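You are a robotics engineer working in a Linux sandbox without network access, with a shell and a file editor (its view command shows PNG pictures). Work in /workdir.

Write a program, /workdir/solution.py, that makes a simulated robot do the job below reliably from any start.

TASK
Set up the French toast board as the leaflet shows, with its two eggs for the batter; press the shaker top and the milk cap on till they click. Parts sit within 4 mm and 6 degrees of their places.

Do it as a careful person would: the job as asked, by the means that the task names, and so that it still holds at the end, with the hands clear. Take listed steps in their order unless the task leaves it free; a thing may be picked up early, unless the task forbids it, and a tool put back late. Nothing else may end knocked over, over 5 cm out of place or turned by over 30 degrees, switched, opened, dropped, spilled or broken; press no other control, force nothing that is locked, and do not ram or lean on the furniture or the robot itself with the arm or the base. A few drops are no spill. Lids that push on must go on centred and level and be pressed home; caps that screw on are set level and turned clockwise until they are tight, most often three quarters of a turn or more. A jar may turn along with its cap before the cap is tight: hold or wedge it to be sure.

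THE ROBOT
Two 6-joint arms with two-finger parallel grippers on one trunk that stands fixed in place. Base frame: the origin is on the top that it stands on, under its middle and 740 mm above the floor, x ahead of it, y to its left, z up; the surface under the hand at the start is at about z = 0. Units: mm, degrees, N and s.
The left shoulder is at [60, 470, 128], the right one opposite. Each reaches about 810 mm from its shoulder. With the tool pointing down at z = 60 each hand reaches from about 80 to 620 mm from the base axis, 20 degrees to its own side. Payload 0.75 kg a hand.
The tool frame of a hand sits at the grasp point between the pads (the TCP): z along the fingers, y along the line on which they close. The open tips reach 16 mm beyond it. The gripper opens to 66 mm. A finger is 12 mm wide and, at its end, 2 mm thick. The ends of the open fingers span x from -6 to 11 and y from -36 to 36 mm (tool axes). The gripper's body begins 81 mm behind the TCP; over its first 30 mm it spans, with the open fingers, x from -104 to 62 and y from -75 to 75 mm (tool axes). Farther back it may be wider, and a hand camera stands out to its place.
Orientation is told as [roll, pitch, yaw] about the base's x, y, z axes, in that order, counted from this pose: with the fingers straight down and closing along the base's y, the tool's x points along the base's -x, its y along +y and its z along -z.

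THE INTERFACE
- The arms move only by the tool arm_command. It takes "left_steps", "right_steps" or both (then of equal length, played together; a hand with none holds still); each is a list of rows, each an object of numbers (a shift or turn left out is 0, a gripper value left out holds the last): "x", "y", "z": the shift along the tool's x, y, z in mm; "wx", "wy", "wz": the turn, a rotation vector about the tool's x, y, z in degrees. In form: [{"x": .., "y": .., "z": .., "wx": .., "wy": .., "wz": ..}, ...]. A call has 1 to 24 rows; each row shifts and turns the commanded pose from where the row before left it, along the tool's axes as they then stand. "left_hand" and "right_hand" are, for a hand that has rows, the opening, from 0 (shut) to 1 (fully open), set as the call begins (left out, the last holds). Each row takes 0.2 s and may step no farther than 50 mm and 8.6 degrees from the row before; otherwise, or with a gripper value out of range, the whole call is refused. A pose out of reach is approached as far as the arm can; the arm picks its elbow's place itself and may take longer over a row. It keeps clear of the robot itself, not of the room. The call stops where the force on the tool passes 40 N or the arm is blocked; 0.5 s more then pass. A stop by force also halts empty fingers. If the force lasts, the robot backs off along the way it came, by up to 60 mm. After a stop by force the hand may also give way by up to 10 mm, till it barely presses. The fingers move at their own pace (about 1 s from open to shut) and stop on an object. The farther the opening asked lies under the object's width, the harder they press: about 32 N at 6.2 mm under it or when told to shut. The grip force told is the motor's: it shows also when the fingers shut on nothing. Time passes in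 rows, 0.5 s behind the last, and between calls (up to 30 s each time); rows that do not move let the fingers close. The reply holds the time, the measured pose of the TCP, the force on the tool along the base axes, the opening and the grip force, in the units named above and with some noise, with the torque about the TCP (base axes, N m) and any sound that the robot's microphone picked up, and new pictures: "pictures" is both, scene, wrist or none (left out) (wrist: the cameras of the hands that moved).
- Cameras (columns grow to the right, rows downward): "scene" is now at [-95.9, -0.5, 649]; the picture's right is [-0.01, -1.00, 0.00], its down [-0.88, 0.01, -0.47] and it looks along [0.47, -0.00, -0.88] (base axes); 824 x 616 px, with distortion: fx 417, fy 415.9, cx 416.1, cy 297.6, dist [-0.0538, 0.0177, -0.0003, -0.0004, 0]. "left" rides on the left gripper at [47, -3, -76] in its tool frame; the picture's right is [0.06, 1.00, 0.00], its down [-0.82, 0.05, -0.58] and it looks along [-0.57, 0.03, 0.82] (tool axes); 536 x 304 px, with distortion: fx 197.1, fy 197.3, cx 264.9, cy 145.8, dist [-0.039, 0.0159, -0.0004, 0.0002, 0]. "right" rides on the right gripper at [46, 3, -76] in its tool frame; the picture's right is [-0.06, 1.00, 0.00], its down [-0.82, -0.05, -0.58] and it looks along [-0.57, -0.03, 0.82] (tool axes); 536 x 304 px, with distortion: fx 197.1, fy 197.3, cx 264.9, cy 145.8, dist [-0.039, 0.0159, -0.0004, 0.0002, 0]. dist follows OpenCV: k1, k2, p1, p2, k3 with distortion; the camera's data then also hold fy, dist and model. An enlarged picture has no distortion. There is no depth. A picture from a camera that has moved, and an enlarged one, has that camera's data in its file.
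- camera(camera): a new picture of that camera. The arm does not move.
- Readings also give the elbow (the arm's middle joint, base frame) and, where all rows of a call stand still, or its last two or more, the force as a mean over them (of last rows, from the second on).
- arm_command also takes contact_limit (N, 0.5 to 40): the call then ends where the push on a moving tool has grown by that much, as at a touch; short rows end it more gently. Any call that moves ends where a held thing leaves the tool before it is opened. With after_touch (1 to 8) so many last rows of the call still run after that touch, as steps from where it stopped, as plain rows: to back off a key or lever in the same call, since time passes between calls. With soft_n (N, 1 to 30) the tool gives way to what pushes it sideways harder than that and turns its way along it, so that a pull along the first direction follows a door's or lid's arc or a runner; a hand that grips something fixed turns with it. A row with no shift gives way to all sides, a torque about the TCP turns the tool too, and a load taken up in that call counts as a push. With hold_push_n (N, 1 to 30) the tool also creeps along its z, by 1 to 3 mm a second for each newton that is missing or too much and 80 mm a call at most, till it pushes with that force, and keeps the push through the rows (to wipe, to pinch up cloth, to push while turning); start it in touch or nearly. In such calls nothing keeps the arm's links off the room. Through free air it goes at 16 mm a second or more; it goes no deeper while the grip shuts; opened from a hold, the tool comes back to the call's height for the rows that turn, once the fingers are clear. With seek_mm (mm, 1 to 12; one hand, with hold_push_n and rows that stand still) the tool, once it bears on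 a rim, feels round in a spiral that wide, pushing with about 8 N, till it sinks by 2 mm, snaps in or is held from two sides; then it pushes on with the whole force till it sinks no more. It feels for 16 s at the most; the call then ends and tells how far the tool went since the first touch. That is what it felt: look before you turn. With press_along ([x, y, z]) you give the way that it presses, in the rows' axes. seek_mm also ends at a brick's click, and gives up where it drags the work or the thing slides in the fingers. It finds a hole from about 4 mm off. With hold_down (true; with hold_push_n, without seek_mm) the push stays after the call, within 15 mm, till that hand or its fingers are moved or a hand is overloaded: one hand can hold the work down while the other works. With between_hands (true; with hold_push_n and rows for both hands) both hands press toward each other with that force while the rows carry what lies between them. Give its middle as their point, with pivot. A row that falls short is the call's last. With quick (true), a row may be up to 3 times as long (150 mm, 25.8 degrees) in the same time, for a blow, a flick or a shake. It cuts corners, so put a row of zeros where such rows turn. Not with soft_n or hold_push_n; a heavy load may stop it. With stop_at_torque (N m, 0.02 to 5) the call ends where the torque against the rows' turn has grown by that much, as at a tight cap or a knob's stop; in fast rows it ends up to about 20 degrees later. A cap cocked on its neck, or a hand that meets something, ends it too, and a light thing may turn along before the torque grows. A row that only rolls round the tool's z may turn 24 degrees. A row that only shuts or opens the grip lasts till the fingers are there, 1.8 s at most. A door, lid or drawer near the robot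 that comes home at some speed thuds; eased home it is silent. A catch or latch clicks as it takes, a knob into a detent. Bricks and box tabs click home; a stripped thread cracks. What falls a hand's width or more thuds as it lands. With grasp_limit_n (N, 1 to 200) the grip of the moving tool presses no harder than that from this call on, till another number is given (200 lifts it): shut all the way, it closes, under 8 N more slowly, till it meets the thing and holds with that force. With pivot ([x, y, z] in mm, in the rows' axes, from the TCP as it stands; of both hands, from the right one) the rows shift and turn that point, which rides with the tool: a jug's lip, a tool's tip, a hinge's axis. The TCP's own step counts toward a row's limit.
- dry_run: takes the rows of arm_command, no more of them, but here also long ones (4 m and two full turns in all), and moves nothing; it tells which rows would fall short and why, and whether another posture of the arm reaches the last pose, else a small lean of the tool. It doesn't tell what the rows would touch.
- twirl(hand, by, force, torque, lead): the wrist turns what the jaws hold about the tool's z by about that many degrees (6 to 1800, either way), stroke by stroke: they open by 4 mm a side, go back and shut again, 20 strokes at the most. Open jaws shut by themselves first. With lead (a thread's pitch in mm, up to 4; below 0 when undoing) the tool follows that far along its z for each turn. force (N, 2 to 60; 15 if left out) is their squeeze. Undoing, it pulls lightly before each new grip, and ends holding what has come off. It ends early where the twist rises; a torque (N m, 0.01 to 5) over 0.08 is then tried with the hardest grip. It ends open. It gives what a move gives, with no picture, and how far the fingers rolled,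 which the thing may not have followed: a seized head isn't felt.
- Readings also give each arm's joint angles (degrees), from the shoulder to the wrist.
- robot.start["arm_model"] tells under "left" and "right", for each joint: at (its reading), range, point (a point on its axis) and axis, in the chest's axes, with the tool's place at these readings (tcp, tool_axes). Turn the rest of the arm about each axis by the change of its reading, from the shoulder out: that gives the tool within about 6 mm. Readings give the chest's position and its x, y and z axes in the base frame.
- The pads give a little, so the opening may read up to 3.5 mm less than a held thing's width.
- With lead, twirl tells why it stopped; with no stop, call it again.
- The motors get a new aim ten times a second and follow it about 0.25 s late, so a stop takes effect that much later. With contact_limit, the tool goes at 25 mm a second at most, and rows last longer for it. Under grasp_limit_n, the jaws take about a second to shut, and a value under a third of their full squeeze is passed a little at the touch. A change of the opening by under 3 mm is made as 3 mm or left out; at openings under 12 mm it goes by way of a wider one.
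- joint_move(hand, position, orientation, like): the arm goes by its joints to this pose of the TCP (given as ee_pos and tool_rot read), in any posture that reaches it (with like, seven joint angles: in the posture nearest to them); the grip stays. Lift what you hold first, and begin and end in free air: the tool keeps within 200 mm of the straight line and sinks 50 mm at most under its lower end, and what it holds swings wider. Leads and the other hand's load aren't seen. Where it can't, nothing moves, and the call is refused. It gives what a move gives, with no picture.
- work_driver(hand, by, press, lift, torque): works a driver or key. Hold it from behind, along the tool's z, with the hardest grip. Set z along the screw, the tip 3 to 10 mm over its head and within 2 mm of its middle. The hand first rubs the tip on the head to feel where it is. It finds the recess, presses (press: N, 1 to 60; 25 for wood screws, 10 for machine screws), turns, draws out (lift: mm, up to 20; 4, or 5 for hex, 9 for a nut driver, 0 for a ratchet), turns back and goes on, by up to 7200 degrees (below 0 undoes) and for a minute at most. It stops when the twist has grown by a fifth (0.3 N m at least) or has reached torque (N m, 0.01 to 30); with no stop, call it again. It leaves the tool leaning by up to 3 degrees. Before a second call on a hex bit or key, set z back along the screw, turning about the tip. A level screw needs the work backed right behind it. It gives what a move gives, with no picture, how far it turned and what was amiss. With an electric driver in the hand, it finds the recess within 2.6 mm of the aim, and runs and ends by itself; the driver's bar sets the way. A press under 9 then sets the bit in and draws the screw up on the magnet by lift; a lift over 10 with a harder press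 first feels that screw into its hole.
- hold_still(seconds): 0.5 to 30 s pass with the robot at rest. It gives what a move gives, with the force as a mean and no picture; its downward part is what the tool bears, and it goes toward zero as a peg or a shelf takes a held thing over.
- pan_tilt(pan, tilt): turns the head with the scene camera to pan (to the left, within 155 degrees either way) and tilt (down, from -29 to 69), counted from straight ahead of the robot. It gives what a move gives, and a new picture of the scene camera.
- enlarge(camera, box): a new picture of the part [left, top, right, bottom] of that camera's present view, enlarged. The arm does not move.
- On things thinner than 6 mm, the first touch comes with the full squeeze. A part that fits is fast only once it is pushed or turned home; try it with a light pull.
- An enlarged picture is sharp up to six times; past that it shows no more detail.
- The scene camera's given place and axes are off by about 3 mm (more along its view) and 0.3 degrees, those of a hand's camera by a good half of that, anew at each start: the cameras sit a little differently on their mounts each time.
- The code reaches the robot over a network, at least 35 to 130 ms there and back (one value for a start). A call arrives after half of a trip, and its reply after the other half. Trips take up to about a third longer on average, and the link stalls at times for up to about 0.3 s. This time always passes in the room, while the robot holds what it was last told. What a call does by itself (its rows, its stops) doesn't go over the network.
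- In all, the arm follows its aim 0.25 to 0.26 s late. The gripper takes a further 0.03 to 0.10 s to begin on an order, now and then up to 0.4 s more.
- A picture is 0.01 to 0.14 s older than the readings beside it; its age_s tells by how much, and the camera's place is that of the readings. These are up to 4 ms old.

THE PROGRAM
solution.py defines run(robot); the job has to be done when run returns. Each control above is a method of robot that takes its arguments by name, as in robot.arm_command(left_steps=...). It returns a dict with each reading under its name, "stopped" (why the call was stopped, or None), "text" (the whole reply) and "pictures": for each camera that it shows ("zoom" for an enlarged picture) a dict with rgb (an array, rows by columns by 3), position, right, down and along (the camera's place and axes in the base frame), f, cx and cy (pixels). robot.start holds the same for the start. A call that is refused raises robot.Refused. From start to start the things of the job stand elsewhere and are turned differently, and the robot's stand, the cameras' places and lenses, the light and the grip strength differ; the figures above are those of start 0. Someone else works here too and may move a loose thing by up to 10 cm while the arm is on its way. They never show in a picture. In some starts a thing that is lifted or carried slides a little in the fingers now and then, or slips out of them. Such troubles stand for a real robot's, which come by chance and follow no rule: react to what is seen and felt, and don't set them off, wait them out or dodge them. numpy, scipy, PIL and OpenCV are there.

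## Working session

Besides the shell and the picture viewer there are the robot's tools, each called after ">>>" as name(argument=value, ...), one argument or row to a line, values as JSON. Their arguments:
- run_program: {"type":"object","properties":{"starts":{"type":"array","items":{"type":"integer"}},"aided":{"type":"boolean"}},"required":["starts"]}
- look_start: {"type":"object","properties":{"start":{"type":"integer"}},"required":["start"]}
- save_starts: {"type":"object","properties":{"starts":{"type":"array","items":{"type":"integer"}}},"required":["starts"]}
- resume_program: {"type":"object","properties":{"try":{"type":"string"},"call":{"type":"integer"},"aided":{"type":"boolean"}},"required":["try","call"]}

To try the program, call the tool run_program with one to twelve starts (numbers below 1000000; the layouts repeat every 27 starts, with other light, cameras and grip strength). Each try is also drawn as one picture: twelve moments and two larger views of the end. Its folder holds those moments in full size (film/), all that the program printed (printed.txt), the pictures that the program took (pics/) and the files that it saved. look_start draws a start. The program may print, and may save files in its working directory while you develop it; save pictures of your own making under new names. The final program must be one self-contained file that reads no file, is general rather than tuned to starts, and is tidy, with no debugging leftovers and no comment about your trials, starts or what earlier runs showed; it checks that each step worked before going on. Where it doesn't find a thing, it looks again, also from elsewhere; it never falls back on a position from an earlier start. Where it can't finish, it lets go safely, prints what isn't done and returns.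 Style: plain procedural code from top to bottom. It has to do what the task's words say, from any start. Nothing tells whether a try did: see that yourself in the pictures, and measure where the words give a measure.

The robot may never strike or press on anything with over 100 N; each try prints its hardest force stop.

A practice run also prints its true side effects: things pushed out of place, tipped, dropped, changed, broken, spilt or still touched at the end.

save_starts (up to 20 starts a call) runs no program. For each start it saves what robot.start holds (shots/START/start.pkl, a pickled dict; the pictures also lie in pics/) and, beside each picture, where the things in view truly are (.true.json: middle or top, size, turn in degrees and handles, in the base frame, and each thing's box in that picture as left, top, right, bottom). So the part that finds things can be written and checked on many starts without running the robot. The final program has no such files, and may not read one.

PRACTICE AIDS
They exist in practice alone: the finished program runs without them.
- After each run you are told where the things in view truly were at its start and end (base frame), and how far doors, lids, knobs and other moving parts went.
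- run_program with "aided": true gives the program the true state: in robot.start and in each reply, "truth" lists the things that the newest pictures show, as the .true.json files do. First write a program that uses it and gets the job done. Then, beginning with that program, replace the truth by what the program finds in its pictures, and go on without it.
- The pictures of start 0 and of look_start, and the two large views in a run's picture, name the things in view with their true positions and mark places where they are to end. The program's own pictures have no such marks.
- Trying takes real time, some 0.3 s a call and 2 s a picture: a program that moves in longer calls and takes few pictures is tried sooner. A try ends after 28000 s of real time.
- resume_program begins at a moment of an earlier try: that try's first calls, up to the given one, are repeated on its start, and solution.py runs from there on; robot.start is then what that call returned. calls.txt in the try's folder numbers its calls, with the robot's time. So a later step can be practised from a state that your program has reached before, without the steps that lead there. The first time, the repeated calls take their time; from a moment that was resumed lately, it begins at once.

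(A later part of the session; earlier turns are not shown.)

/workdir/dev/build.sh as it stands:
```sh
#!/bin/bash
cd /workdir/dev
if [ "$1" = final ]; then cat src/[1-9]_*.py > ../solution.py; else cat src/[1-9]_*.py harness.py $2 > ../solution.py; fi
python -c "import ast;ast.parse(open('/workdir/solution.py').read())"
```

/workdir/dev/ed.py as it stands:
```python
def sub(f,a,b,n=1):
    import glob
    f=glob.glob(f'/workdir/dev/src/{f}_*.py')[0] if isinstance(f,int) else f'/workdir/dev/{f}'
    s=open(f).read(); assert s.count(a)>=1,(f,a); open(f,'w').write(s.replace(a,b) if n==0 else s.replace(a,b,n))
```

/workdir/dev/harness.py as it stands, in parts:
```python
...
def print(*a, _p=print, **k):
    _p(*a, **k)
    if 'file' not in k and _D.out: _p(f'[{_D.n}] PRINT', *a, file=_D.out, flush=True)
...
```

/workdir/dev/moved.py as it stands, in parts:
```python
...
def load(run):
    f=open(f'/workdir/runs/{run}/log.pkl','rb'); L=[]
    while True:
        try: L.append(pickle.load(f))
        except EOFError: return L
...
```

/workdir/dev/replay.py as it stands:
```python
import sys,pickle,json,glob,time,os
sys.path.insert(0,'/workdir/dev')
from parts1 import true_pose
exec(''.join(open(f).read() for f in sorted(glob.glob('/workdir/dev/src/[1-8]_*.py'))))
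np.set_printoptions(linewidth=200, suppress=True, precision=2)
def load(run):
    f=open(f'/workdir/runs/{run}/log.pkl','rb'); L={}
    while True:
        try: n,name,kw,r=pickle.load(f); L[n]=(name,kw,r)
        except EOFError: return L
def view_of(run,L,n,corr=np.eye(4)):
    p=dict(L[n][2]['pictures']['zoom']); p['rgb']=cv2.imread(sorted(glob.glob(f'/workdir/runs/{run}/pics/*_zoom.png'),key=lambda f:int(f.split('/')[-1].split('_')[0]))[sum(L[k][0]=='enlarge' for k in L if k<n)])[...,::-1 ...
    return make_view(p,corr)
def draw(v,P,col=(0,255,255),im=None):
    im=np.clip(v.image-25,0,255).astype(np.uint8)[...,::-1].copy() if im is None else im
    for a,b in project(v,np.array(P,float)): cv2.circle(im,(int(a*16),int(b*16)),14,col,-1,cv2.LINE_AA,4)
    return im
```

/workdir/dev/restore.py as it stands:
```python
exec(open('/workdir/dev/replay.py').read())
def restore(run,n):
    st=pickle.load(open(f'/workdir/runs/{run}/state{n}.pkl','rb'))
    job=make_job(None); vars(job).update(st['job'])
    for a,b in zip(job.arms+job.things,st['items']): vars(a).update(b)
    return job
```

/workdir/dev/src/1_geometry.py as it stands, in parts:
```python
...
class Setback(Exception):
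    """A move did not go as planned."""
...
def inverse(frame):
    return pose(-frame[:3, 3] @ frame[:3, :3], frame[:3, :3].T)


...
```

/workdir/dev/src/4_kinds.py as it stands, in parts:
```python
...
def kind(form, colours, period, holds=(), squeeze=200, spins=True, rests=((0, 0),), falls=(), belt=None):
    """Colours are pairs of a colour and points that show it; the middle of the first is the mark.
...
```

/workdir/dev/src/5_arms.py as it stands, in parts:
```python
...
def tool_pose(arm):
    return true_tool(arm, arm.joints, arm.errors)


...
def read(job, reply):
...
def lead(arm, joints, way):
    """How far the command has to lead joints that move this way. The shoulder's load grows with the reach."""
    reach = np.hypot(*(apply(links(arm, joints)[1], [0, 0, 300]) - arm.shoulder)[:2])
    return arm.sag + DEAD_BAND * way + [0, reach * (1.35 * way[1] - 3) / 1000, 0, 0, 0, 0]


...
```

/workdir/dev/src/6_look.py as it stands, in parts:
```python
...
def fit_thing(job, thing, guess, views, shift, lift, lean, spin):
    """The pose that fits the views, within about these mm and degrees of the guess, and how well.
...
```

```bash
cd /workdir/dev; cat > t.py <<'EOF'
exec(open('/workdir/dev/restore.py').read())
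import re,collections
C=collections.Counter(); ex={}
for run in sorted(os.path.basename(p) for p in glob.glob('/workdir/runs/02[023]_*')):
    L=load(run)
    for n,(name,kw,r) in L.items():
        if name in('arm_command','joint_move'):
            for k in r:
                if k not in L[0][2] and k not in('heard',) and 'allow a turn' not in k: C[k]+=1; ex.setdefault(k,[]).append((run,n,str(r[k])[:90]))
for k,v in C.most_common(14):
    print(v,k)
    for e in ex[k][:22]: print('   ',*e)
EOF
python t.py | head -60
```

```text
972 left_mean force
    020_start0 57 [0.07, 0.93, 0.99]
    020_start0 72 [-0.48, -0.35, 3.87]
    020_start0 95 [-0.76, 1.02, 0.21]
    020_start0 105 [1.34, 0.6, 1.27]
    020_start0 118 [0.53, 0.28, 0.34]
    020_start0 143 [0.18, -0.1, 0.16]
    020_start0 153 [-0.18, 0.53, -0.15]
    020_start0 167 [1.69, -0.55, -0.3]
    020_start0 189 [-1.56, 1.76, 0.6]
    020_start0 199 [1.6, 0.18, 1.29]
    020_start0 212 [-0.44, -0.33, 1.59]
    020_start0 234 [1.09, -1.22, 0.18]
    020_start0 244 [1.62, 0.13, 1.26]
    020_start0 258 [0.95, 0.15, 0.37]
    020_start0 311 [0.26, 0.17, -0.14]
    020_start0 321 [0.43, 0.11, 0.1]
    020_start0 335 [0.26, -0.23, -0.06]
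    020_start0 362 [-0.14, 0.04, 0.16]
    020_start0 372 [-0.23, 0.07, -0.17]
    020_start0 400 [1.81, 0.23, 1.18]
    020_start0 413 [0.9, -0.06, 0.5]
    020_start0 441 [0.25, -0.11, 0.23]
972 right_mean force
    020_start0 57 [0.06, -0.82, 0.73]
    020_start0 72 [-0.35, -0.35, 0.17]
    020_start0 95 [-0.51, -0.11, -0.23]
    020_start0 105 [-0.67, -0.02, -0.6]
    020_start0 118 [-1.86, 0.06, 1.42]
    020_start0 143 [-1.01, -2.17, 0.49]
    020_start0 153 [1.59, 0.51, 1.5]
    020_start0 167 [0.85, 0.53, 0.66]
    020_start0 189 [0.33, 0.38, 0.07]
    020_start0 199 [0.15, 0.21, 0.18]
    020_start0 212 [0.13, 0.29, 0.13]
    020_start0 234 [0.18, 0.06, 0.22]
    020_start0 244 [1.24, 0.15, 1.2]
    020_start0 258 [-0.4, 0.69, 2.0]
    020_start0 311 [-1.59, -4.68, -0.9]
    020_start0 321 [1.58, 0.2, 1.83]
    020_start0 335 [0.45, 1.03, -0.19]
    020_start0 362 [0.72, 2.03, 0.96]
    020_start0 372 [1.35, -0.31, 0.85]
    020_start0 400 [1.18, -0.16, 1.11]
    020_start0 413 [0.34, 0.0, 2.58]
    020_start0 441 [-1.17, -2.9, -0.46]
263 stops so far
    020_start18 93 1
    020_start18 94 2
    020_start18 95 2
    020_start18 96 2
    020_start18 97 2
    020_start18 101 2
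    020_start18 102 2
    020_start18 105 2
    020_start18 108 2
    020_start18 109 2
    020_start18 110 2
    020_start18 111 2
    020_start18 112 2
```

```bash
cd /workdir/dev; sed -i "s/and 'allow a turn' not in k/and 'allow a turn' not in k and 'mean force' not in k and 'stops so' not in k/; s/02\[023\]_/02[23]_/" t.py; python t.py | head -50
```

```text
7 right hand out of reach, approached as far as the arm can
    023_start8 307 row 8 (row 8: the arm would meet the robot's body; short by 5.0 mm and 0.0 degrees)
    023_start8 310 row 1 (row 1: the arm would meet the robot's body; short by 8.0 mm and 0.0 degrees)
    023_start8 311 row 2 (row 2: the arm would meet the robot's body; short by 8.0 mm and 0.0 degrees)
    023_start8 312 row 2 (row 2: the arm would meet the robot's body; short by 7.0 mm and 0.0 degrees)
    023_start8 313 row 2 (row 2: the arm would meet the robot's body; short by 7.0 mm and 0.0 degrees)
    023_start8 314 row 2 (row 2: the arm would meet the robot's body; short by 8.0 mm and 0.0 degrees)
    023_start8 315 row 2 (row 2: the arm would meet the robot's body; short by 7.0 mm and 0.0 degrees)
1 stopped in row 7 (left hand)
    022_start20 218 the held thing left the tool; the commanded pose is now the measured one
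1 stopped in row 4 (right hand)
    023_start4 521 the held thing left the tool; the commanded pose is now the measured one
```

```bash
cd /workdir/dev; cat > e.py <<'EOF'
from ed import sub
sub(5,'''    arm.aim = arm.joints + lead(arm, arm.joints, np.zeros(6)) if reply["stopped"] else aim
''','''    stopped = "out of reach" if "out of reach" in reply["text"] else reply["stopped"]
    arm.aim = arm.joints + lead(arm, arm.joints, np.zeros(6)) if stopped else aim
''')
sub(5,'''    if reply["stopped"]:
        raise Setback(f"the {arm.name} arm was stopped: {reply['stopped']}")''','''    if stopped:
        raise Setback(f"the {arm.name} arm was stopped: {stopped}")''')
sub(5,'''for height in (50, 25, -1))''','''for height in (50, 25, -4))''')
sub(8,'''    if fit.trust > 0.55 and np.linalg.norm((fit.pose - before) @ [*thing.kind.mark, 1]) < 6:
        thing.pose = fit.pose''','''    shift = np.linalg.norm((fit.pose - before) @ [*thing.kind.mark, 1])
    if fit.trust > 0.55 and shift < 6 or fit.trust > 0.48 and shift < 2.5 and with_scene:
        thing.pose = fit.pose''')
sub(8,'''            fit = slid
    if fit.trust < 0.42:''','''            fit = slid
    if fit.trust < 0.55:
        fit = max(fit, fit_thing(job, thing, guess, views[:1], 2.5, 3, 3, spin), key=lambda fit: fit.trust)
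    if fit.trust < 0.42:''')
sub(8,'''    held = inverse(tool_pose(arm)) @ thing.pose
''','''    held = inverse(tool_pose(arm)) @ thing.pose
    if np.linalg.norm((held @ plan.grip)[:3, 3]) > 4:
        raise Setback(f"the fingers don't get to the {thing.name}")
''')
EOF
python e.py; ./build.sh; (python testplan.py "range(0,27,2)" > p0.txt 2>&1 &  python testplan.py "range(1,27,2)" > p1.txt 2>&1; wait); cat p0.txt p1.txt | sed 's/ tub.*egg[^ ]* / /' | cut -c1-200
```

```text
0 -172 milk:r32^110 cap:r32^143 shak:r22^110 top:r22^111 vani:r12^111 fork:l54/38^132 8
2 172 milk:r12^110 cap:r22^146 shak:r0^110 top:r0^114 vani:r0^110 fork:l40/52^118 fork:l12/12^32 8
4 -9 milk:r12^47 cap:r12^149 shak:r12^47 top:r12^114 vani:r12^47 fork:l31/62^93 fork:l52/52^32 9
6 -89 milk:r12^46 cap:r22^146 shak:r0^46 top:r0^116 vani:r0^85 fork:l40/52^118 fork:r12/12^32 9
8 -179 milk:r0^110 cap:r22^146 shak:r0^110 top:r0^114 vani:r0^110 fork:l40/52^93 fork:r12/12^32 8
10 -95 milk:r22^46 cap:r22^146 shak:r0^46 top:r0^114 vani:r0^88 fork:l40/52^85 fork:r12/12^32 9
12 -155 milk:r32^110 cap:r32^143 shak:r22^107 top:r12^114 vani:r12^110 fork:l47/45^143 fork:l12/12^32 8
14 -92 milk:r12^46 cap:r12^146 shak:r0^46 top:r0^114 vani:r0^85 fork:l40/52!^85 fork:r0/0^32 8
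16 -15 milk:r12^47 cap:r12^146 shak:r12^47 top:r32!^116 vani:r12^47 fork:l40/52^108 fork:l52/52^32 8
18 96 milk:r22^46 cap:r22^146 RELAY[380.   0.]r shak:l12^47 top:l22^114 vani:r54^96 fork:l47/45^88 10
20 0 milk:r0^47 cap:r12^149 shak:r0^47 top:r32^111 vani:r0^47 RELAY[305.  80.]l fork:r15/75^108 fork:r22/22^32 12
22 -91 milk:r12^88 cap:r12^146 shak:r0^46 top:r0^114 vani:r0^88 fork:l52/38^118 fork:r0/0^32 9
24 -94 milk:r12^47 cap:r12^146 shak:r0^46 top:r12^114 vani:r0^88 fork:l31/62^118 fork:r12/12^32 9
26 -91 milk:r12^46 cap:r22^146 shak:r0^46 top:r0^114 vani:r0^84 fork:l52/38^118 fork:r12/12^32 9
1 -97 milk:r12^47 cap:r22^146 shak:r0^46 top:r22^114 vani:r0^88 fork:l31/62^94 fork:r0/0^32 8
3 -91 milk:r12^88 cap:r12^146 shak:r0^46 top:r12^115 vani:r0^88 fork:l40/52!^85 fork:r0/0^32 9
5 178 milk:r22^110 cap:r22^143 shak:r22^110 top:r32^111 vani:r12^110 fork:l40/52^85 8
7 -4 milk:r0^47 cap:r0^146 shak:r0^47 top:r12^115 vani:r12^47 fork:l31/62^85 fork:l52/52^32 fork:r32/32^32 9
9 -94 milk:r12^47 cap:r22^146 shak:r0^46 top:r22^114 vani:r0^88 fork:l40/52!^85 fork:r0/0^32 11
11 -90 milk:r12^84 cap:r22^146 shak:r0^46 top:r12^114 vani:r0^85 fork:l40/52!^88 fork:r0/0^32 10
13 -91 milk:r32^46 cap:r32^146 shak:r12^46 top:r22^114 vani:r0^46 fork:l40/52^85 fork:r12/12^32 9
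15 -158 milk:r0^110 cap:r12^146 shak:r0^110 top:r0^114 vani:r0^110 fork:l40/52!^94 fork:r0/0^32 9
17 -93 milk:r12^47 cap:r12^146 shak:r0^46 top:r0^114 vani:r0^88 fork:l40/52!^85 fork:r0/0^32 11
19 -90 milk:r22^47 cap:r22^146 shak:r0^47 top:r12^116 vani:r0^46 fork:l52/38^118 fork:r12/12^32 9
21 -90 milk:r12^88 cap:r12^146 shak:r0^46 top:r0^114 vani:r0^88 fork:l40/52!^85 fork:r0/0^32 9
23 -85 milk:r12^88 cap:r12^146 shak:r0^46 top:r0^114 vani:r0^47 fork:l31/62!^88 fork:r0/0^32 10
25 172 milk:r32^110 cap:l22^146 shak:r32^110 top:r22^113 vani:r22^110 fork:l38/52^85 9
```

>>> run_program(
  starts=[41,44,48,49,51,52,53,29,31,34,45,47],
  aided=true,
)

```text
start 41: the program ran to its end; ended at 780 s after 676 calls; force stops 0; side effects: none; picture: runs/024_start41/film.png
truly, at the start (base frame, mm): station board middle [369.0, -15.0, 36.0], turned -92.0 degrees; dipping tub middle [454.0, 367.0, 42.0], turned -83.0 degrees; dipping tub middle [467.0, -361.0, 42.0], turned -87.0 degrees; white egg middle [336.0, 398.0, 32.0], turned -83.0 degrees; white egg middle [347.0, 309.0, 32.0], turned -83.0 degrees; small milk bottle middle [345.0, -300.0, 59.0], turned -87.0 degrees; square cinnamon shaker middle [350.0, -374.0, 44.0], turned -87.0 degrees; vanilla bottle middle [354.0, -442.0, 49.0], turned -87.0 degrees; beating fork middle [263.0, 344.0, 18.0], turned -173.0 degrees; milk bottle cap middle [87.0, -289.0, 6.0], turned -92.0 degrees; shaker top middle [284.0, -397.0, 12.0], turned 80.0 degrees; milk and spice tray middle [379.0, -366.0, 6.0], turned -87.0 degrees; french toast board leaflet middle [633.0, -22.0, 133.0], turned -90.0 degrees; egg tray middle [366.0, 357.0, 8.0], turned -83.0 degrees
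truly, at the end (base frame, mm): station board middle [369.0, -15.0, 36.0], turned -92.0 degrees; dipping tub middle [418.0, 77.0, 54.0], turned -95.0 degrees; dipping tub middle [411.0, -110.0, 54.0], turned -91.0 degrees; white egg middle [306.0, 87.0, 44.0], turned -130.0 degrees; white egg middle [308.0, 152.0, 44.0], turned -99.0 degrees; small milk bottle middle [302.0, 9.0, 71.0], turned -93.0 degrees; square cinnamon shaker middle [299.0, -67.0, 56.0], turned -2.0 degrees; vanilla bottle middle [297.0, -130.0, 61.0], turned -92.0 degrees; beating fork middle [294.0, -185.0, 118.0], turned -92.0 degrees; milk bottle cap middle [302.0, 9.0, 123.0], turned 177.0 degrees; shaker top middle [299.0, -67.0, 91.0], turned 93.0 degrees; yellow napkin middle [136.0, 749.0, 24.0], its own corners [[103.0, 779.0, 1.0], [124.0, 631.0, 5.0], [165.0, 775.0, 59.0], [144.0, 873.0, -11.0]], 22% lying open; milk and spice tray middle [379.0, -367.0, 6.0], turned -87.0 degrees; egg tray middle [366.0, 357.0, 8.0], turned -83.0 degrees
The board is set up.

start 44: the program ran to its end; ended at 698 s after 634 calls; force stops 0; side effects: none; picture: runs/024_start44/film.png
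truly, at the start (base frame, mm): station board middle [341.0, -6.0, 36.0], turned -93.0 degrees; dipping tub middle [480.0, 340.0, 42.0], turned -91.0 degrees; dipping tub middle [453.0, -345.0, 42.0], turned -90.0 degrees; white egg middle [367.0, 386.0, 32.0], turned -91.0 degrees; white egg middle [366.0, 296.0, 32.0], turned -91.0 degrees; small milk bottle middle [335.0, -277.0, 59.0], turned -90.0 degrees; square cinnamon shaker middle [335.0, -351.0, 44.0], turned -90.0 degrees; vanilla bottle middle [335.0, -419.0, 49.0], turned -90.0 degrees; beating fork middle [288.0, 342.0, 18.0], turned 179.0 degrees; milk bottle cap middle [170.0, -282.0, 6.0], turned -85.0 degrees; shaker top middle [258.0, -307.0, 12.0], turned 26.0 degrees; milk and spice tray middle [365.0, -345.0, 6.0], turned -90.0 degrees; french toast board leaflet middle [630.0, -10.0, 133.0], turned -90.0 degrees; egg tray middle [392.0, 341.0, 8.0], turned -91.0 degrees
truly, at the end (base frame, mm): station board middle [341.0, -6.0, 36.0], turned -93.0 degrees; dipping tub middle [391.0, 88.0, 54.0], turned -93.0 degrees; dipping tub middle [382.0, -101.0, 54.0], turned -93.0 degrees; white egg middle [278.0, 98.0, 44.0], turned -138.0 degrees; white egg middle [280.0, 163.0, 44.0], turned -109.0 degrees; small milk bottle middle [275.0, 20.0, 71.0], turned -93.0 degrees; square cinnamon shaker middle [271.0, -57.0, 56.0], turned -93.0 degrees; vanilla bottle middle [268.0, -120.0, 61.0], turned -93.0 degrees; beating fork middle [264.0, -173.0, 118.0], turned -93.0 degrees; milk bottle cap middle [275.0, 20.0, 123.0], turned -57.0 degrees; shaker top middle [271.0, -57.0, 91.0], turned 25.0 degrees; yellow napkin middle [136.0, 749.0, 24.0], its own corners [[103.0, 779.0, 1.0], [124.0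, 631.0, 5.0], [165.0, 775.0, 59.0], [144.0, 873.0, -11.0]], 22% lying open; milk and spice tray middle [365.0, -345.0, 6.0], turned -90.0 degrees; egg tray middle [392.0, 341.0, 8.0], turned -91.0 degrees
The board is set up.

start 48: the program ran to its end; ended at 721 s after 645 calls; force stops 0; side effects: none; picture: runs/024_start48/film.png
truly, at the start (base frame, mm): station board middle [327.0, -15.0, 36.0], turned -90.0 degrees; dipping tub middle [453.0, 364.0, 42.0], turned -96.0 degrees; dipping tub middle [453.0, -345.0, 42.0], turned -90.0 degrees; white egg middle [346.0, 421.0, 32.0], turned -96.0 degrees; white egg middle [336.0, 332.0, 32.0], turned -96.0 degrees; small milk bottle middle [335.0, -277.0, 59.0], turned -90.0 degrees; square cinnamon shaker middle [335.0, -351.0, 44.0], turned -90.0 degrees; vanilla bottle middle [335.0, -419.0, 49.0], turned -90.0 degrees; beating fork middle [262.0, 385.0, 18.0], turned 174.0 degrees; milk bottle cap middle [139.0, -302.0, 6.0], turned 79.0 degrees; shaker top middle [256.0, -313.0, 12.0], turned -49.0 degrees; milk and spice tray middle [365.0, -345.0, 6.0], turned -90.0 degrees; french toast board leaflet middle [629.0, 10.0, 133.0], turned -91.0 degrees; egg tray middle [366.0, 374.0, 8.0], turned -96.0 degrees
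truly, at the end (base frame, mm): station board middle [327.0, -15.0, 36.0], turned -90.0 degrees; dipping tub middle [373.0, 79.0, 54.0], turned -90.0 degrees; dipping tub middle [372.0, -109.0, 54.0], turned -90.0 degrees; white egg middle [261.0, 84.0, 44.0], turned -155.0 degrees; white egg middle [260.0, 150.0, 44.0], turned -126.0 degrees; small milk bottle middle [259.0, 7.0, 71.0], turned -88.0 degrees; square cinnamon shaker middle [259.0, -69.0, 56.0], turned -90.0 degrees; vanilla bottle middle [258.0, -133.0, 61.0], turned -90.0 degrees; beating fork middle [259.0, -188.0, 118.0], turned -90.0 degrees; milk bottle cap middle [259.0, 7.0, 123.0], turned 48.0 degrees; shaker top middle [259.0, -69.0, 91.0], turned -48.0 degrees; yellow napkin middle [136.0, 749.0, 24.0], its own corners [[103.0, 779.0, 1.0], [124.0, 631.0, 5.0], [165.0, 775.0, 59.0], [144.0, 873.0, -11.0]], 22% lying open; milk and spice tray middle [365.0, -345.0, 6.0], turned -90.0 degrees; egg tray middle [366.0, 374.0, 8.0], turned -96.0 degrees
The board is set up.

start 49: the program ran to its end; ended at 778 s after 718 calls; force stops 0; side effects: none; picture: runs/024_start49/film.png
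truly, at the start (base frame, mm): station board middle [322.0, -3.0, 36.0], turned -91.0 degrees; dipping tub middle [474.0, 370.0, 42.0], turned -85.0 degrees; dipping tub middle [463.0, -347.0, 42.0], turned -87.0 degrees; white egg middle [358.0, 405.0, 32.0], turned -85.0 degrees; white egg middle [365.0, 315.0, 32.0], turned -85.0 degrees; small milk bottle middle [342.0, -285.0, 59.0], turned -87.0 degrees; square cinnamon shaker middle [345.0, -359.0, 44.0], turned -87.0 degrees; vanilla bottle middle [348.0, -427.0, 49.0], turned -87.0 degrees; beating fork middle [283.0, 353.0, 18.0], turned -175.0 degrees; milk bottle cap middle [126.0, -301.0, 6.0], turned -170.0 degrees; shaker top middle [253.0, -381.0, 12.0], turned 34.0 degrees; milk and spice tray middle [375.0, -351.0, 6.0], turned -87.0 degrees; french toast board leaflet middle [630.0, -10.0, 133.0], turned -90.0 degrees; egg tray middle [387.0, 362.0, 8.0], turned -85.0 degrees
truly, at the end (base frame, mm): station board middle [322.0, -3.0, 36.0], turned -91.0 degrees; dipping tub middle [368.0, 90.0, 54.0], turned -91.0 degrees; dipping tub middle [366.0, -99.0, 54.0], turned -91.0 degrees; white egg middle [254.0, 97.0, 44.0], turned -146.0 degrees; white egg middle [256.0, 161.0, 44.0], turned -116.0 degrees; small milk bottle middle [254.0, 19.0, 71.0], turned -91.0 degrees; square cinnamon shaker middle [253.0, -57.0, 56.0], turned -1.0 degrees; vanilla bottle middle [252.0, -122.0, 61.0], turned -90.0 degrees; beating fork middle [253.0, -176.0, 118.0], turned -90.0 degrees; milk bottle cap middle [254.0, 19.0, 123.0], turned 129.0 degrees; shaker top middle [253.0, -57.0, 91.0], turned 77.0 degrees; yellow napkin middle [136.0, 749.0, 24.0], its own corners [[103.0, 779.0, 1.0], [124.0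, 631.0, 5.0], [165.0, 775.0, 59.0], [144.0, 873.0, -11.0]], 22% lying open; milk and spice tray middle [375.0, -351.0, 6.0], turned -87.0 degrees; egg tray middle [387.0, 362.0, 8.0], turned -85.0 degrees
Setback: the tub is not where it was
The board is set up.

start 51: the program ran to its end; ended at 737 s after 653 calls; force stops 0; side effects: none; picture: runs/024_start51/film.png
truly, at the start (base frame, mm): station board middle [331.0, 45.0, 36.0], turned -94.0 degrees; dipping tub middle [473.0, 397.0, 42.0], turned -93.0 degrees; dipping tub middle [529.0, -309.0, 42.0], turned -87.0 degrees; white egg middle [362.0, 447.0, 32.0], turned -93.0 degrees; white egg middle [358.0, 357.0, 32.0], turned -93.0 degrees; small milk bottle middle [407.0, -248.0, 59.0], turned -87.0 degrees; square cinnamon shaker middle [412.0, -322.0, 44.0], turned -87.0 degrees; vanilla bottle middle [416.0, -390.0, 49.0], turned -87.0 degrees; beating fork middle [281.0, 406.0, 18.0], turned 177.0 degrees; milk bottle cap middle [195.0, -247.0, 6.0], turned 151.0 degrees; shaker top middle [150.0, -326.0, 8.0], turned -142.0 degrees; egg tray middle [385.0, 401.0, 8.0], turned -93.0 degrees; french toast board leaflet middle [630.0, 40.0, 133.0], turned -90.0 degrees; milk and spice tray middle [441.0, -314.0, 6.0], turned -87.0 degrees
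truly, at the end (base frame, mm): station board middle [331.0, 45.0, 36.0], turned -94.0 degrees; dipping tub middle [382.0, 136.0, 54.0], turned -92.0 degrees; dipping tub middle [370.0, -52.0, 54.0], turned -93.0 degrees; white egg middle [271.0, 150.0, 44.0], turned -142.0 degrees; white egg middle [275.0, 214.0, 44.0], turned -126.0 degrees; small milk bottle middle [264.0, 71.0, 71.0], turned -95.0 degrees; square cinnamon shaker middle [260.0, -3.0, 56.0], turned -4.0 degrees; vanilla bottle middle [255.0, -68.0, 61.0], turned -93.0 degrees; beating fork middle [252.0, -122.0, 118.0], turned -94.0 degrees; milk bottle cap middle [264.0, 71.0, 123.0], turned 131.0 degrees; shaker top middle [260.0, -3.0, 91.0], turned -161.0 degrees; yellow napkin middle [136.0, 799.0, 24.0], its own corners [[103.0, 829.0, 1.0], [124.0, 681.0, 5.0], [165.0, 825.0, 59.0], [144.0, 923.0, -11.0]], 22% lying open; egg tray middle [385.0, 401.0, 8.0], turned -93.0 degrees; milk and spice tray middle [441.0, -314.0, 6.0], turned -87.0 degrees
The board is set up.

start 52: the program ran to its end; ended at 960 s after 1022 calls; force stops 1, the hardest at 40 N; side effects: none; picture: runs/024_start52/film.png
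truly, at the start (base frame, mm): station board middle [298.0, 35.0, 36.0], turned 172.0 degrees; dipping tub middle [472.0, 404.0, 42.0], turned -90.0 degrees; dipping tub middle [506.0, -352.0, 42.0], turned -104.0 degrees; white egg middle [359.0, 449.0, 32.0], turned -90.0 degrees; white egg middle [359.0, 359.0, 32.0], turned -90.0 degrees; small milk bottle middle [408.0, -257.0, 59.0], turned -104.0 degrees; square cinnamon shaker middle [390.0, -329.0, 44.0], turned -104.0 degrees; vanilla bottle middle [374.0, -395.0, 49.0], turned -104.0 degrees; beating fork middle [280.0, 403.0, 18.0], turned -180.0 degrees; milk bottle cap middle [121.0, -180.0, 6.0], turned -119.0 degrees; shaker top middle [193.0, -343.0, 8.0], turned 57.0 degrees; milk and spice tray middle [421.0, -331.0, 6.0], turned -104.0 degrees; french toast board leaflet middle [630.0, 40.0, 133.0], turned -90.0 degrees; egg tray middle [384.0, 404.0, 8.0], turned -90.0 degrees
truly, at the end (base frame, mm): station board middle [298.0, 32.0, 36.0], turned 172.0 degrees; dipping tub middle [196.0, 0.0, 54.0], turned 169.0 degrees; dipping tub middle [387.0, -27.0, 54.0], turned -5.0 degrees; white egg middle [470.0, 77.0, 44.0], turned -111.0 degrees; white egg middle [406.0, 86.0, 44.0], turned -113.0 degrees; small milk bottle middle [315.0, 47.0, 56.0], turned -11.0 degrees; square cinnamon shaker middle [390.0, -329.0, 44.0], turned -104.0 degrees; vanilla bottle middle [374.0, -395.0, 49.0], turned -104.0 degrees; beating fork middle [280.0, 403.0, 18.0], turned -180.0 degrees; milk bottle cap middle [121.0, -180.0, 6.0], turned -119.0 degrees; shaker top middle [193.0, -343.0, 8.0], turned 57.0 degrees; egg tray middle [384.0, 404.0, 8.0], turned -90.0 degrees; milk and spice tray middle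 [421.0, -331.0, 6.0], turned -104.0 degrees
Setback: the left arm was stopped: stopped (left hand): the force on the tool passed its limit at 40 N (the readings are from after the stop); the commanded pose is now the measured one
Not done: milk, cap, shaker, top, vanilla, fork

start 53: the program ran to its end; ended at 731 s after 651 calls; force stops 0; side effects: none; picture: runs/024_start53/film.png
truly, at the start (base frame, mm): station board middle [317.0, 47.0, 36.0], turned -91.0 degrees; dipping tub middle [448.0, 415.0, 42.0], turned -91.0 degrees; dipping tub middle [471.0, -337.0, 42.0], turned -95.0 degrees; white egg middle [336.0, 462.0, 32.0], turned -91.0 degrees; white egg middle [335.0, 372.0, 32.0], turned -91.0 degrees; small milk bottle middle [359.0, -260.0, 59.0], turned -95.0 degrees; square cinnamon shaker middle [353.0, -333.0, 44.0], turned -95.0 degrees; vanilla bottle middle [347.0, -401.0, 49.0], turned -95.0 degrees; beating fork middle [256.0, 418.0, 18.0], turned 179.0 degrees; milk bottle cap middle [176.0, -294.0, 6.0], turned 21.0 degrees; shaker top middle [283.0, -264.0, 12.0], turned -28.0 degrees; milk and spice tray middle [383.0, -330.0, 6.0], turned -95.0 degrees; french toast board leaflet middle [629.0, 19.0, 133.0], turned -93.0 degrees; egg tray middle [360.0, 416.0, 8.0], turned -91.0 degrees
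truly, at the end (base frame, mm): station board middle [317.0, 47.0, 36.0], turned -91.0 degrees; dipping tub middle [364.0, 142.0, 54.0], turned -91.0 degrees; dipping tub middle [361.0, -49.0, 54.0], turned -91.0 degrees; white egg middle [252.0, 149.0, 44.0], turned -152.0 degrees; white egg middle [254.0, 213.0, 44.0], turned -122.0 degrees; small milk bottle middle [249.0, 70.0, 71.0], turned -92.0 degrees; square cinnamon shaker middle [248.0, -5.0, 56.0], turned -91.0 degrees; vanilla bottle middle [246.0, -70.0, 61.0], turned -91.0 degrees; beating fork middle [246.0, -124.0, 118.0], turned -91.0 degrees; milk bottle cap middle [249.0, 70.0, 123.0], turned -41.0 degrees; shaker top middle [248.0, -5.0, 91.0], turned 14.0 degrees; egg tray middle [361.0, 416.0, 8.0], turned -91.0 degrees; yellow napkin middle [136.0, 799.0, 24.0], its own corners [[103.0, 829.0, 1.0], [124.0, 681.0, 5.0], [165.0, 825.0, 59.0], [144.0, 923.0, -11.0]], 22% lying open; milk and spice tray middle [383.0, -330.0, 6.0], turned -95.0 degrees
The board is set up.

start 29: the program ran to its end; ended at 800 s after 697 calls; force stops 0; side effects: none; picture: runs/024_start29/film.png
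truly, at the start (base frame, mm): station board middle [273.0, -65.0, 36.0], turned 172.0 degrees; dipping tub middle [457.0, 303.0, 42.0], turned -92.0 degrees; dipping tub middle [460.0, -440.0, 42.0], turned -95.0 degrees; white egg middle [346.0, 353.0, 32.0], turned -92.0 degrees; white egg middle [342.0, 263.0, 32.0], turned -92.0 degrees; small milk bottle middle [348.0, -363.0, 59.0], turned -95.0 degrees; square cinnamon shaker middle [342.0, -436.0, 44.0], turned -95.0 degrees; vanilla bottle middle [337.0, -504.0, 49.0], turned -95.0 degrees; beating fork middle [265.0, 311.0, 18.0], turned 178.0 degrees; milk bottle cap middle [116.0, -321.0, 6.0], turned 61.0 degrees; shaker top middle [280.0, -440.0, 12.0], turned 73.0 degrees; egg tray middle [369.0, 307.0, 8.0], turned -92.0 degrees; milk and spice tray middle [373.0, -433.0, 6.0], turned -95.0 degrees; french toast board leaflet middle [631.0, -81.0, 133.0], turned -88.0 degrees; yellow napkin middle [136.0, 699.0, 24.0], its own corners [[103.0, 729.0, 1.0], [124.0, 581.0, 5.0], [165.0, 725.0, 59.0], [144.0, 823.0, -11.0]], 22% lying open
truly, at the end (base frame, mm): station board middle [273.0, -65.0, 36.0], turned 172.0 degrees; dipping tub middle [173.0, -98.0, 54.0], turned 172.0 degrees; dipping tub middle [362.0, -122.0, 54.0], turned -6.0 degrees; white egg middle [446.0, -19.0, 44.0], turned -85.0 degrees; white egg middle [382.0, -10.0, 44.0], turned -159.0 degrees; small milk bottle middle [304.0, -1.0, 71.0], turned -8.0 degrees; square cinnamon shaker middle [228.0, 10.0, 56.0], turned -7.0 degrees; vanilla bottle middle [164.0, 18.0, 61.0], turned -7.0 degrees; beating fork middle [111.0, 26.0, 118.0], turned 171.0 degrees; milk bottle cap middle [304.0, -1.0, 123.0], turned 134.0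 degrees; shaker top middle [228.0, 10.0, 91.0], turned 111.0 degrees; yellow napkin middle [136.0, 699.0, 24.0], its own corners [[103.0, 729.0, 1.0], [124.0, 581.0, 5.0], [165.0, 725.0, 59.0], [144.0, 823.0, -11.0]], 22% lying open; milk and spice tray middle [373.0, -433.0, 6.0], turned -95.0 degrees; egg tray middle [369.0, 307.0, 8.0], turned -92.0 degrees
The board is set up.

start 31: the program ran to its end; ended at 927 s after 823 calls; force stops 0; side effects: none; picture: runs/024_start31/film.png
truly, at the start (base frame, mm): station board middle [292.0, 91.0, 36.0], turned -9.0 degrees; dipping tub middle [455.0, 440.0, 42.0], turned -98.0 degrees; dipping tub middle [503.0, -273.0, 42.0], turned -96.0 degrees; white egg middle [350.0, 500.0, 32.0], turned -98.0 degrees; white egg middle [337.0, 411.0, 32.0], turned -98.0 degrees; small milk bottle middle [393.0, -194.0, 59.0], turned -96.0 degrees; square cinnamon shaker middle [385.0, -267.0, 44.0], turned -96.0 degrees; vanilla bottle middle [378.0, -335.0, 49.0], turned -96.0 degrees; beating fork middle [265.0, 467.0, 18.0], turned 172.0 degrees; milk bottle cap middle [142.0, -165.0, 6.0], turned -35.0 degrees; shaker top middle [113.0, -253.0, 8.0], turned -142.0 degrees; milk and spice tray middle [416.0, -264.0, 6.0], turned -96.0 degrees; egg tray middle [368.0, 452.0, 8.0], turned -98.0 degrees; french toast board leaflet middle [630.0, 90.0, 133.0], turned -90.0 degrees
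truly, at the end (base frame, mm): station board middle [292.0, 91.0, 36.0], turned -9.0 degrees; dipping tub middle [205.0, 150.0, 54.0], turned 173.0 degrees; dipping tub middle [394.0, 121.0, 54.0], turned -8.0 degrees; white egg middle [120.0, 48.0, 44.0], turned 163.0 degrees; white egg middle [184.0, 39.0, 44.0], turned -165.0 degrees; small milk bottle middle [260.0, 27.0, 71.0], turned -10.0 degrees; square cinnamon shaker middle [335.0, 17.0, 56.0], turned -99.0 degrees; vanilla bottle middle [399.0, 6.0, 61.0], turned -10.0 degrees; beating fork middle [452.0, -3.0, 118.0], turned -8.0 degrees; milk bottle cap middle [260.0, 27.0, 123.0], turned -59.0 degrees; shaker top middle [335.0, 17.0, 91.0], turned 168.0 degrees; egg tray middle [368.0, 452.0, 8.0], turned -98.0 degrees; yellow napkin middle [136.0, 849.0, 24.0], its own corners [[103.0, 879.0, 1.0], [124.0, 731.0, 5.0], [165.0, 875.0, 59.0], [144.0, 973.0, -11.0]], 22% lying open; milk and spice tray middle [416.0, -264.0, 6.0], turned -96.0 degrees
Setback: the fork is not where it was
The board is set up.

start 34: the program ran to its end; ended at 716 s after 678 calls; force stops 0; side effects: none; picture: runs/024_start34/film.png
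truly, at the start (base frame, mm): station board middle [282.0, 6.0, 36.0], turned -4.0 degrees; dipping tub middle [470.0, 355.0, 42.0], turned -87.0 degrees; dipping tub middle [460.0, -376.0, 42.0], turned -92.0 degrees; white egg middle [355.0, 394.0, 32.0], turned -87.0 degrees; white egg middle [360.0, 304.0, 32.0], turned -87.0 degrees; small milk bottle middle [344.0, -305.0, 59.0], turned -92.0 degrees; square cinnamon shaker middle [341.0, -378.0, 44.0], turned -92.0 degrees; vanilla bottle middle [340.0, -446.0, 49.0], turned -92.0 degrees; beating fork middle [279.0, 345.0, 18.0], turned -177.0 degrees; milk bottle cap middle [268.0, -345.0, 10.0], turned 164.0 degrees; shaker top middle [157.0, -293.0, 8.0], turned -158.0 degrees; french toast board leaflet middle [628.0, -2.0, 133.0], turned -88.0 degrees; milk and spice tray middle [372.0, -373.0, 6.0], turned -92.0 degrees; egg tray middle [383.0, 350.0, 8.0], turned -87.0 degrees
truly, at the end (base frame, mm): station board middle [282.0, 6.0, 36.0], turned -4.0 degrees; dipping tub middle [380.0, 44.0, 54.0], turned 177.0 degrees; dipping tub middle [189.0, 58.0, 54.0], turned -2.0 degrees; white egg middle [304.0, 382.0, 27.0], turned -80.0 degrees; white egg middle [360.0, 304.0, 32.0], turned -87.0 degrees; small milk bottle middle [344.0, -305.0, 59.0], turned -92.0 degrees; square cinnamon shaker middle [341.0, -378.0, 44.0], turned -92.0 degrees; vanilla bottle middle [340.0, -446.0, 49.0], turned -92.0 degrees; beating fork middle [277.0, 344.0, 18.0], turned -177.0 degrees; milk bottle cap middle [268.0, -345.0, 10.0], turned 164.0 degrees; shaker top middle [157.0, -293.0, 8.0], turned -158.0 degrees; yellow napkin middle [136.0, 749.0, 24.0], its own corners [[103.0, 779.0, 1.0], [124.0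, 631.0, 5.0], [165.0, 775.0, 59.0], [144.0, 873.0, -11.0]], 22% lying open; milk and spice tray middle [372.0, -373.0, 6.0], turned -92.0 degrees; egg tray middle [383.0, 350.0, 8.0], turned -87.0 degrees
Setback: the left hand has lost its hold
Setback: the left hand has lost its hold
Setback: there is no way to bring the egg to its place
Setback: there is no way to bring the egg to its place
Setback: there is no way to bring the egg to its place
Setback: there is no way to bring the egg to its place
Setback: there is no way to bring the egg to its place
Setback: there is no way to bring the egg to its place
Not done: egg, egg, milk, cap, shaker, top, vanilla, fork

start 45: the program ran to its end; ended at 765 s after 714 calls; force stops 0; side effects: none; picture: runs/024_start45/film.png
truly, at the start (base frame, mm): station board middle [217.0, 86.0, 36.0], turned 96.0 degrees; dipping tub middle [417.0, 479.0, 42.0], turned -86.0 degrees; dipping tub middle [443.0, -271.0, 42.0], turned -84.0 degrees; white egg middle [301.0, 515.0, 32.0], turned -86.0 degrees; white egg middle [308.0, 426.0, 32.0], turned -86.0 degrees; small milk bottle middle [318.0, -216.0, 59.0], turned -84.0 degrees; square cinnamon shaker middle [326.0, -290.0, 44.0], turned -84.0 degrees; vanilla bottle middle [333.0, -357.0, 49.0], turned -84.0 degrees; beating fork middle [225.0, 464.0, 18.0], turned -176.0 degrees; milk bottle cap middle [134.0, -314.0, 6.0], turned -117.0 degrees; shaker top middle [91.0, -187.0, 8.0], turned -54.0 degrees; french toast board leaflet middle [585.0, 79.0, 133.0], turned -88.0 degrees; egg tray middle [329.0, 473.0, 8.0], turned -86.0 degrees; milk and spice tray middle [355.0, -281.0, 6.0], turned -84.0 degrees
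truly, at the end (base frame, mm): station board middle [217.0, 86.0, 36.0], turned 96.0 degrees; dipping tub middle [163.0, 175.0, 54.0], turned -84.0 degrees; dipping tub middle [182.0, -12.0, 54.0], turned -84.0 degrees; white egg middle [301.0, -70.0, 44.0], turned 179.0 degrees; white egg middle [295.0, -6.0, 44.0], turned -153.0 degrees; small milk bottle middle [286.0, 71.0, 71.0], turned -85.0 degrees; square cinnamon shaker middle [280.0, 147.0, 56.0], turned -84.0 degrees; vanilla bottle middle [272.0, 210.0, 61.0], turned -83.0 degrees; beating fork middle [267.0, 265.0, 118.0], turned -98.0 degrees; milk bottle cap middle [286.0, 71.0, 123.0], turned -20.0 degrees; shaker top middle [280.0, 147.0, 91.0], turned -3.0 degrees; egg tray middle [329.0, 473.0, 8.0], turned -86.0 degrees; milk and spice tray middle [355.0, -281.0, 6.0], turned -84.0 degrees
Setback: the tub is not where it was
The board is set up.

start 47: the program ran to its end; ended at 553 s after 498 calls; force stops 0; side effects: none; picture: runs/024_start47/film.png
truly, at the start (base frame, mm): station board middle [310.0, -93.0, 36.0], turned 0.0 degrees; dipping tub middle [473.0, 302.0, 42.0], turned -89.0 degrees; dipping tub middle [494.0, -431.0, 42.0], turned -98.0 degrees; white egg middle [360.0, 346.0, 32.0], turned -89.0 degrees; white egg middle [361.0, 256.0, 32.0], turned -89.0 degrees; small milk bottle middle [386.0, -347.0, 59.0], turned -98.0 degrees; square cinnamon shaker middle [376.0, -421.0, 44.0], turned -98.0 degrees; vanilla bottle middle [367.0, -488.0, 49.0], turned -98.0 degrees; beating fork middle [281.0, 300.0, 18.0], turned -179.0 degrees; milk bottle cap middle [173.0, -332.0, 6.0], turned 2.0 degrees; shaker top middle [79.0, -336.0,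 8.0], turned 46.0 degrees; milk and spice tray middle [406.0, -419.0, 6.0], turned -98.0 degrees; egg tray middle [385.0, 301.0, 8.0], turned -89.0 degrees; french toast board leaflet middle [630.0, -60.0, 133.0], turned -90.0 degrees
truly, at the end (base frame, mm): station board middle [310.0, -93.0, 36.0], turned 0.0 degrees; dipping tub middle [406.0, -49.0, 54.0], turned -180.0 degrees; dipping tub middle [216.0, -48.0, 54.0], turned -1.0 degrees; white egg middle [140.0, -161.0, 44.0], turned 57.0 degrees; white egg middle [361.0, 256.0, 32.0], turned -89.0 degrees; small milk bottle middle [386.0, -347.0, 59.0], turned -98.0 degrees; square cinnamon shaker middle [376.0, -421.0, 44.0], turned -98.0 degrees; vanilla bottle middle [367.0, -488.0, 49.0], turned -98.0 degrees; beating fork middle [279.0, 299.0, 18.0], turned 1.0 degrees; milk bottle cap middle [173.0, -332.0, 6.0], turned 2.0 degrees; shaker top middle [79.0, -336.0, 8.0], turned 46.0 degrees; yellow napkin middle [136.0, 699.0, 24.0], its own corners [[103.0, 729.0, 1.0], [124.0, 581.0, 5.0], [165.0, 725.0, 59.0], [144.0, 823.0, -11.0]], 22% lying open; milk and spice tray middle [406.0, -419.0, 6.0], turned -98.0 degrees; egg tray middle [385.0, 301.0, 8.0], turned -89.0 degrees
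Setback: it found no way there; nothing moved
Setback: the left hand has lost its hold
Setback: there is no way to bring the egg to its place
Setback: the egg is not where it was
Setback: there is no way to bring the egg to its place
Setback: there is no way to bring the egg to its place
Not done: egg, egg, milk, cap, shaker, top, vanilla, fork
```

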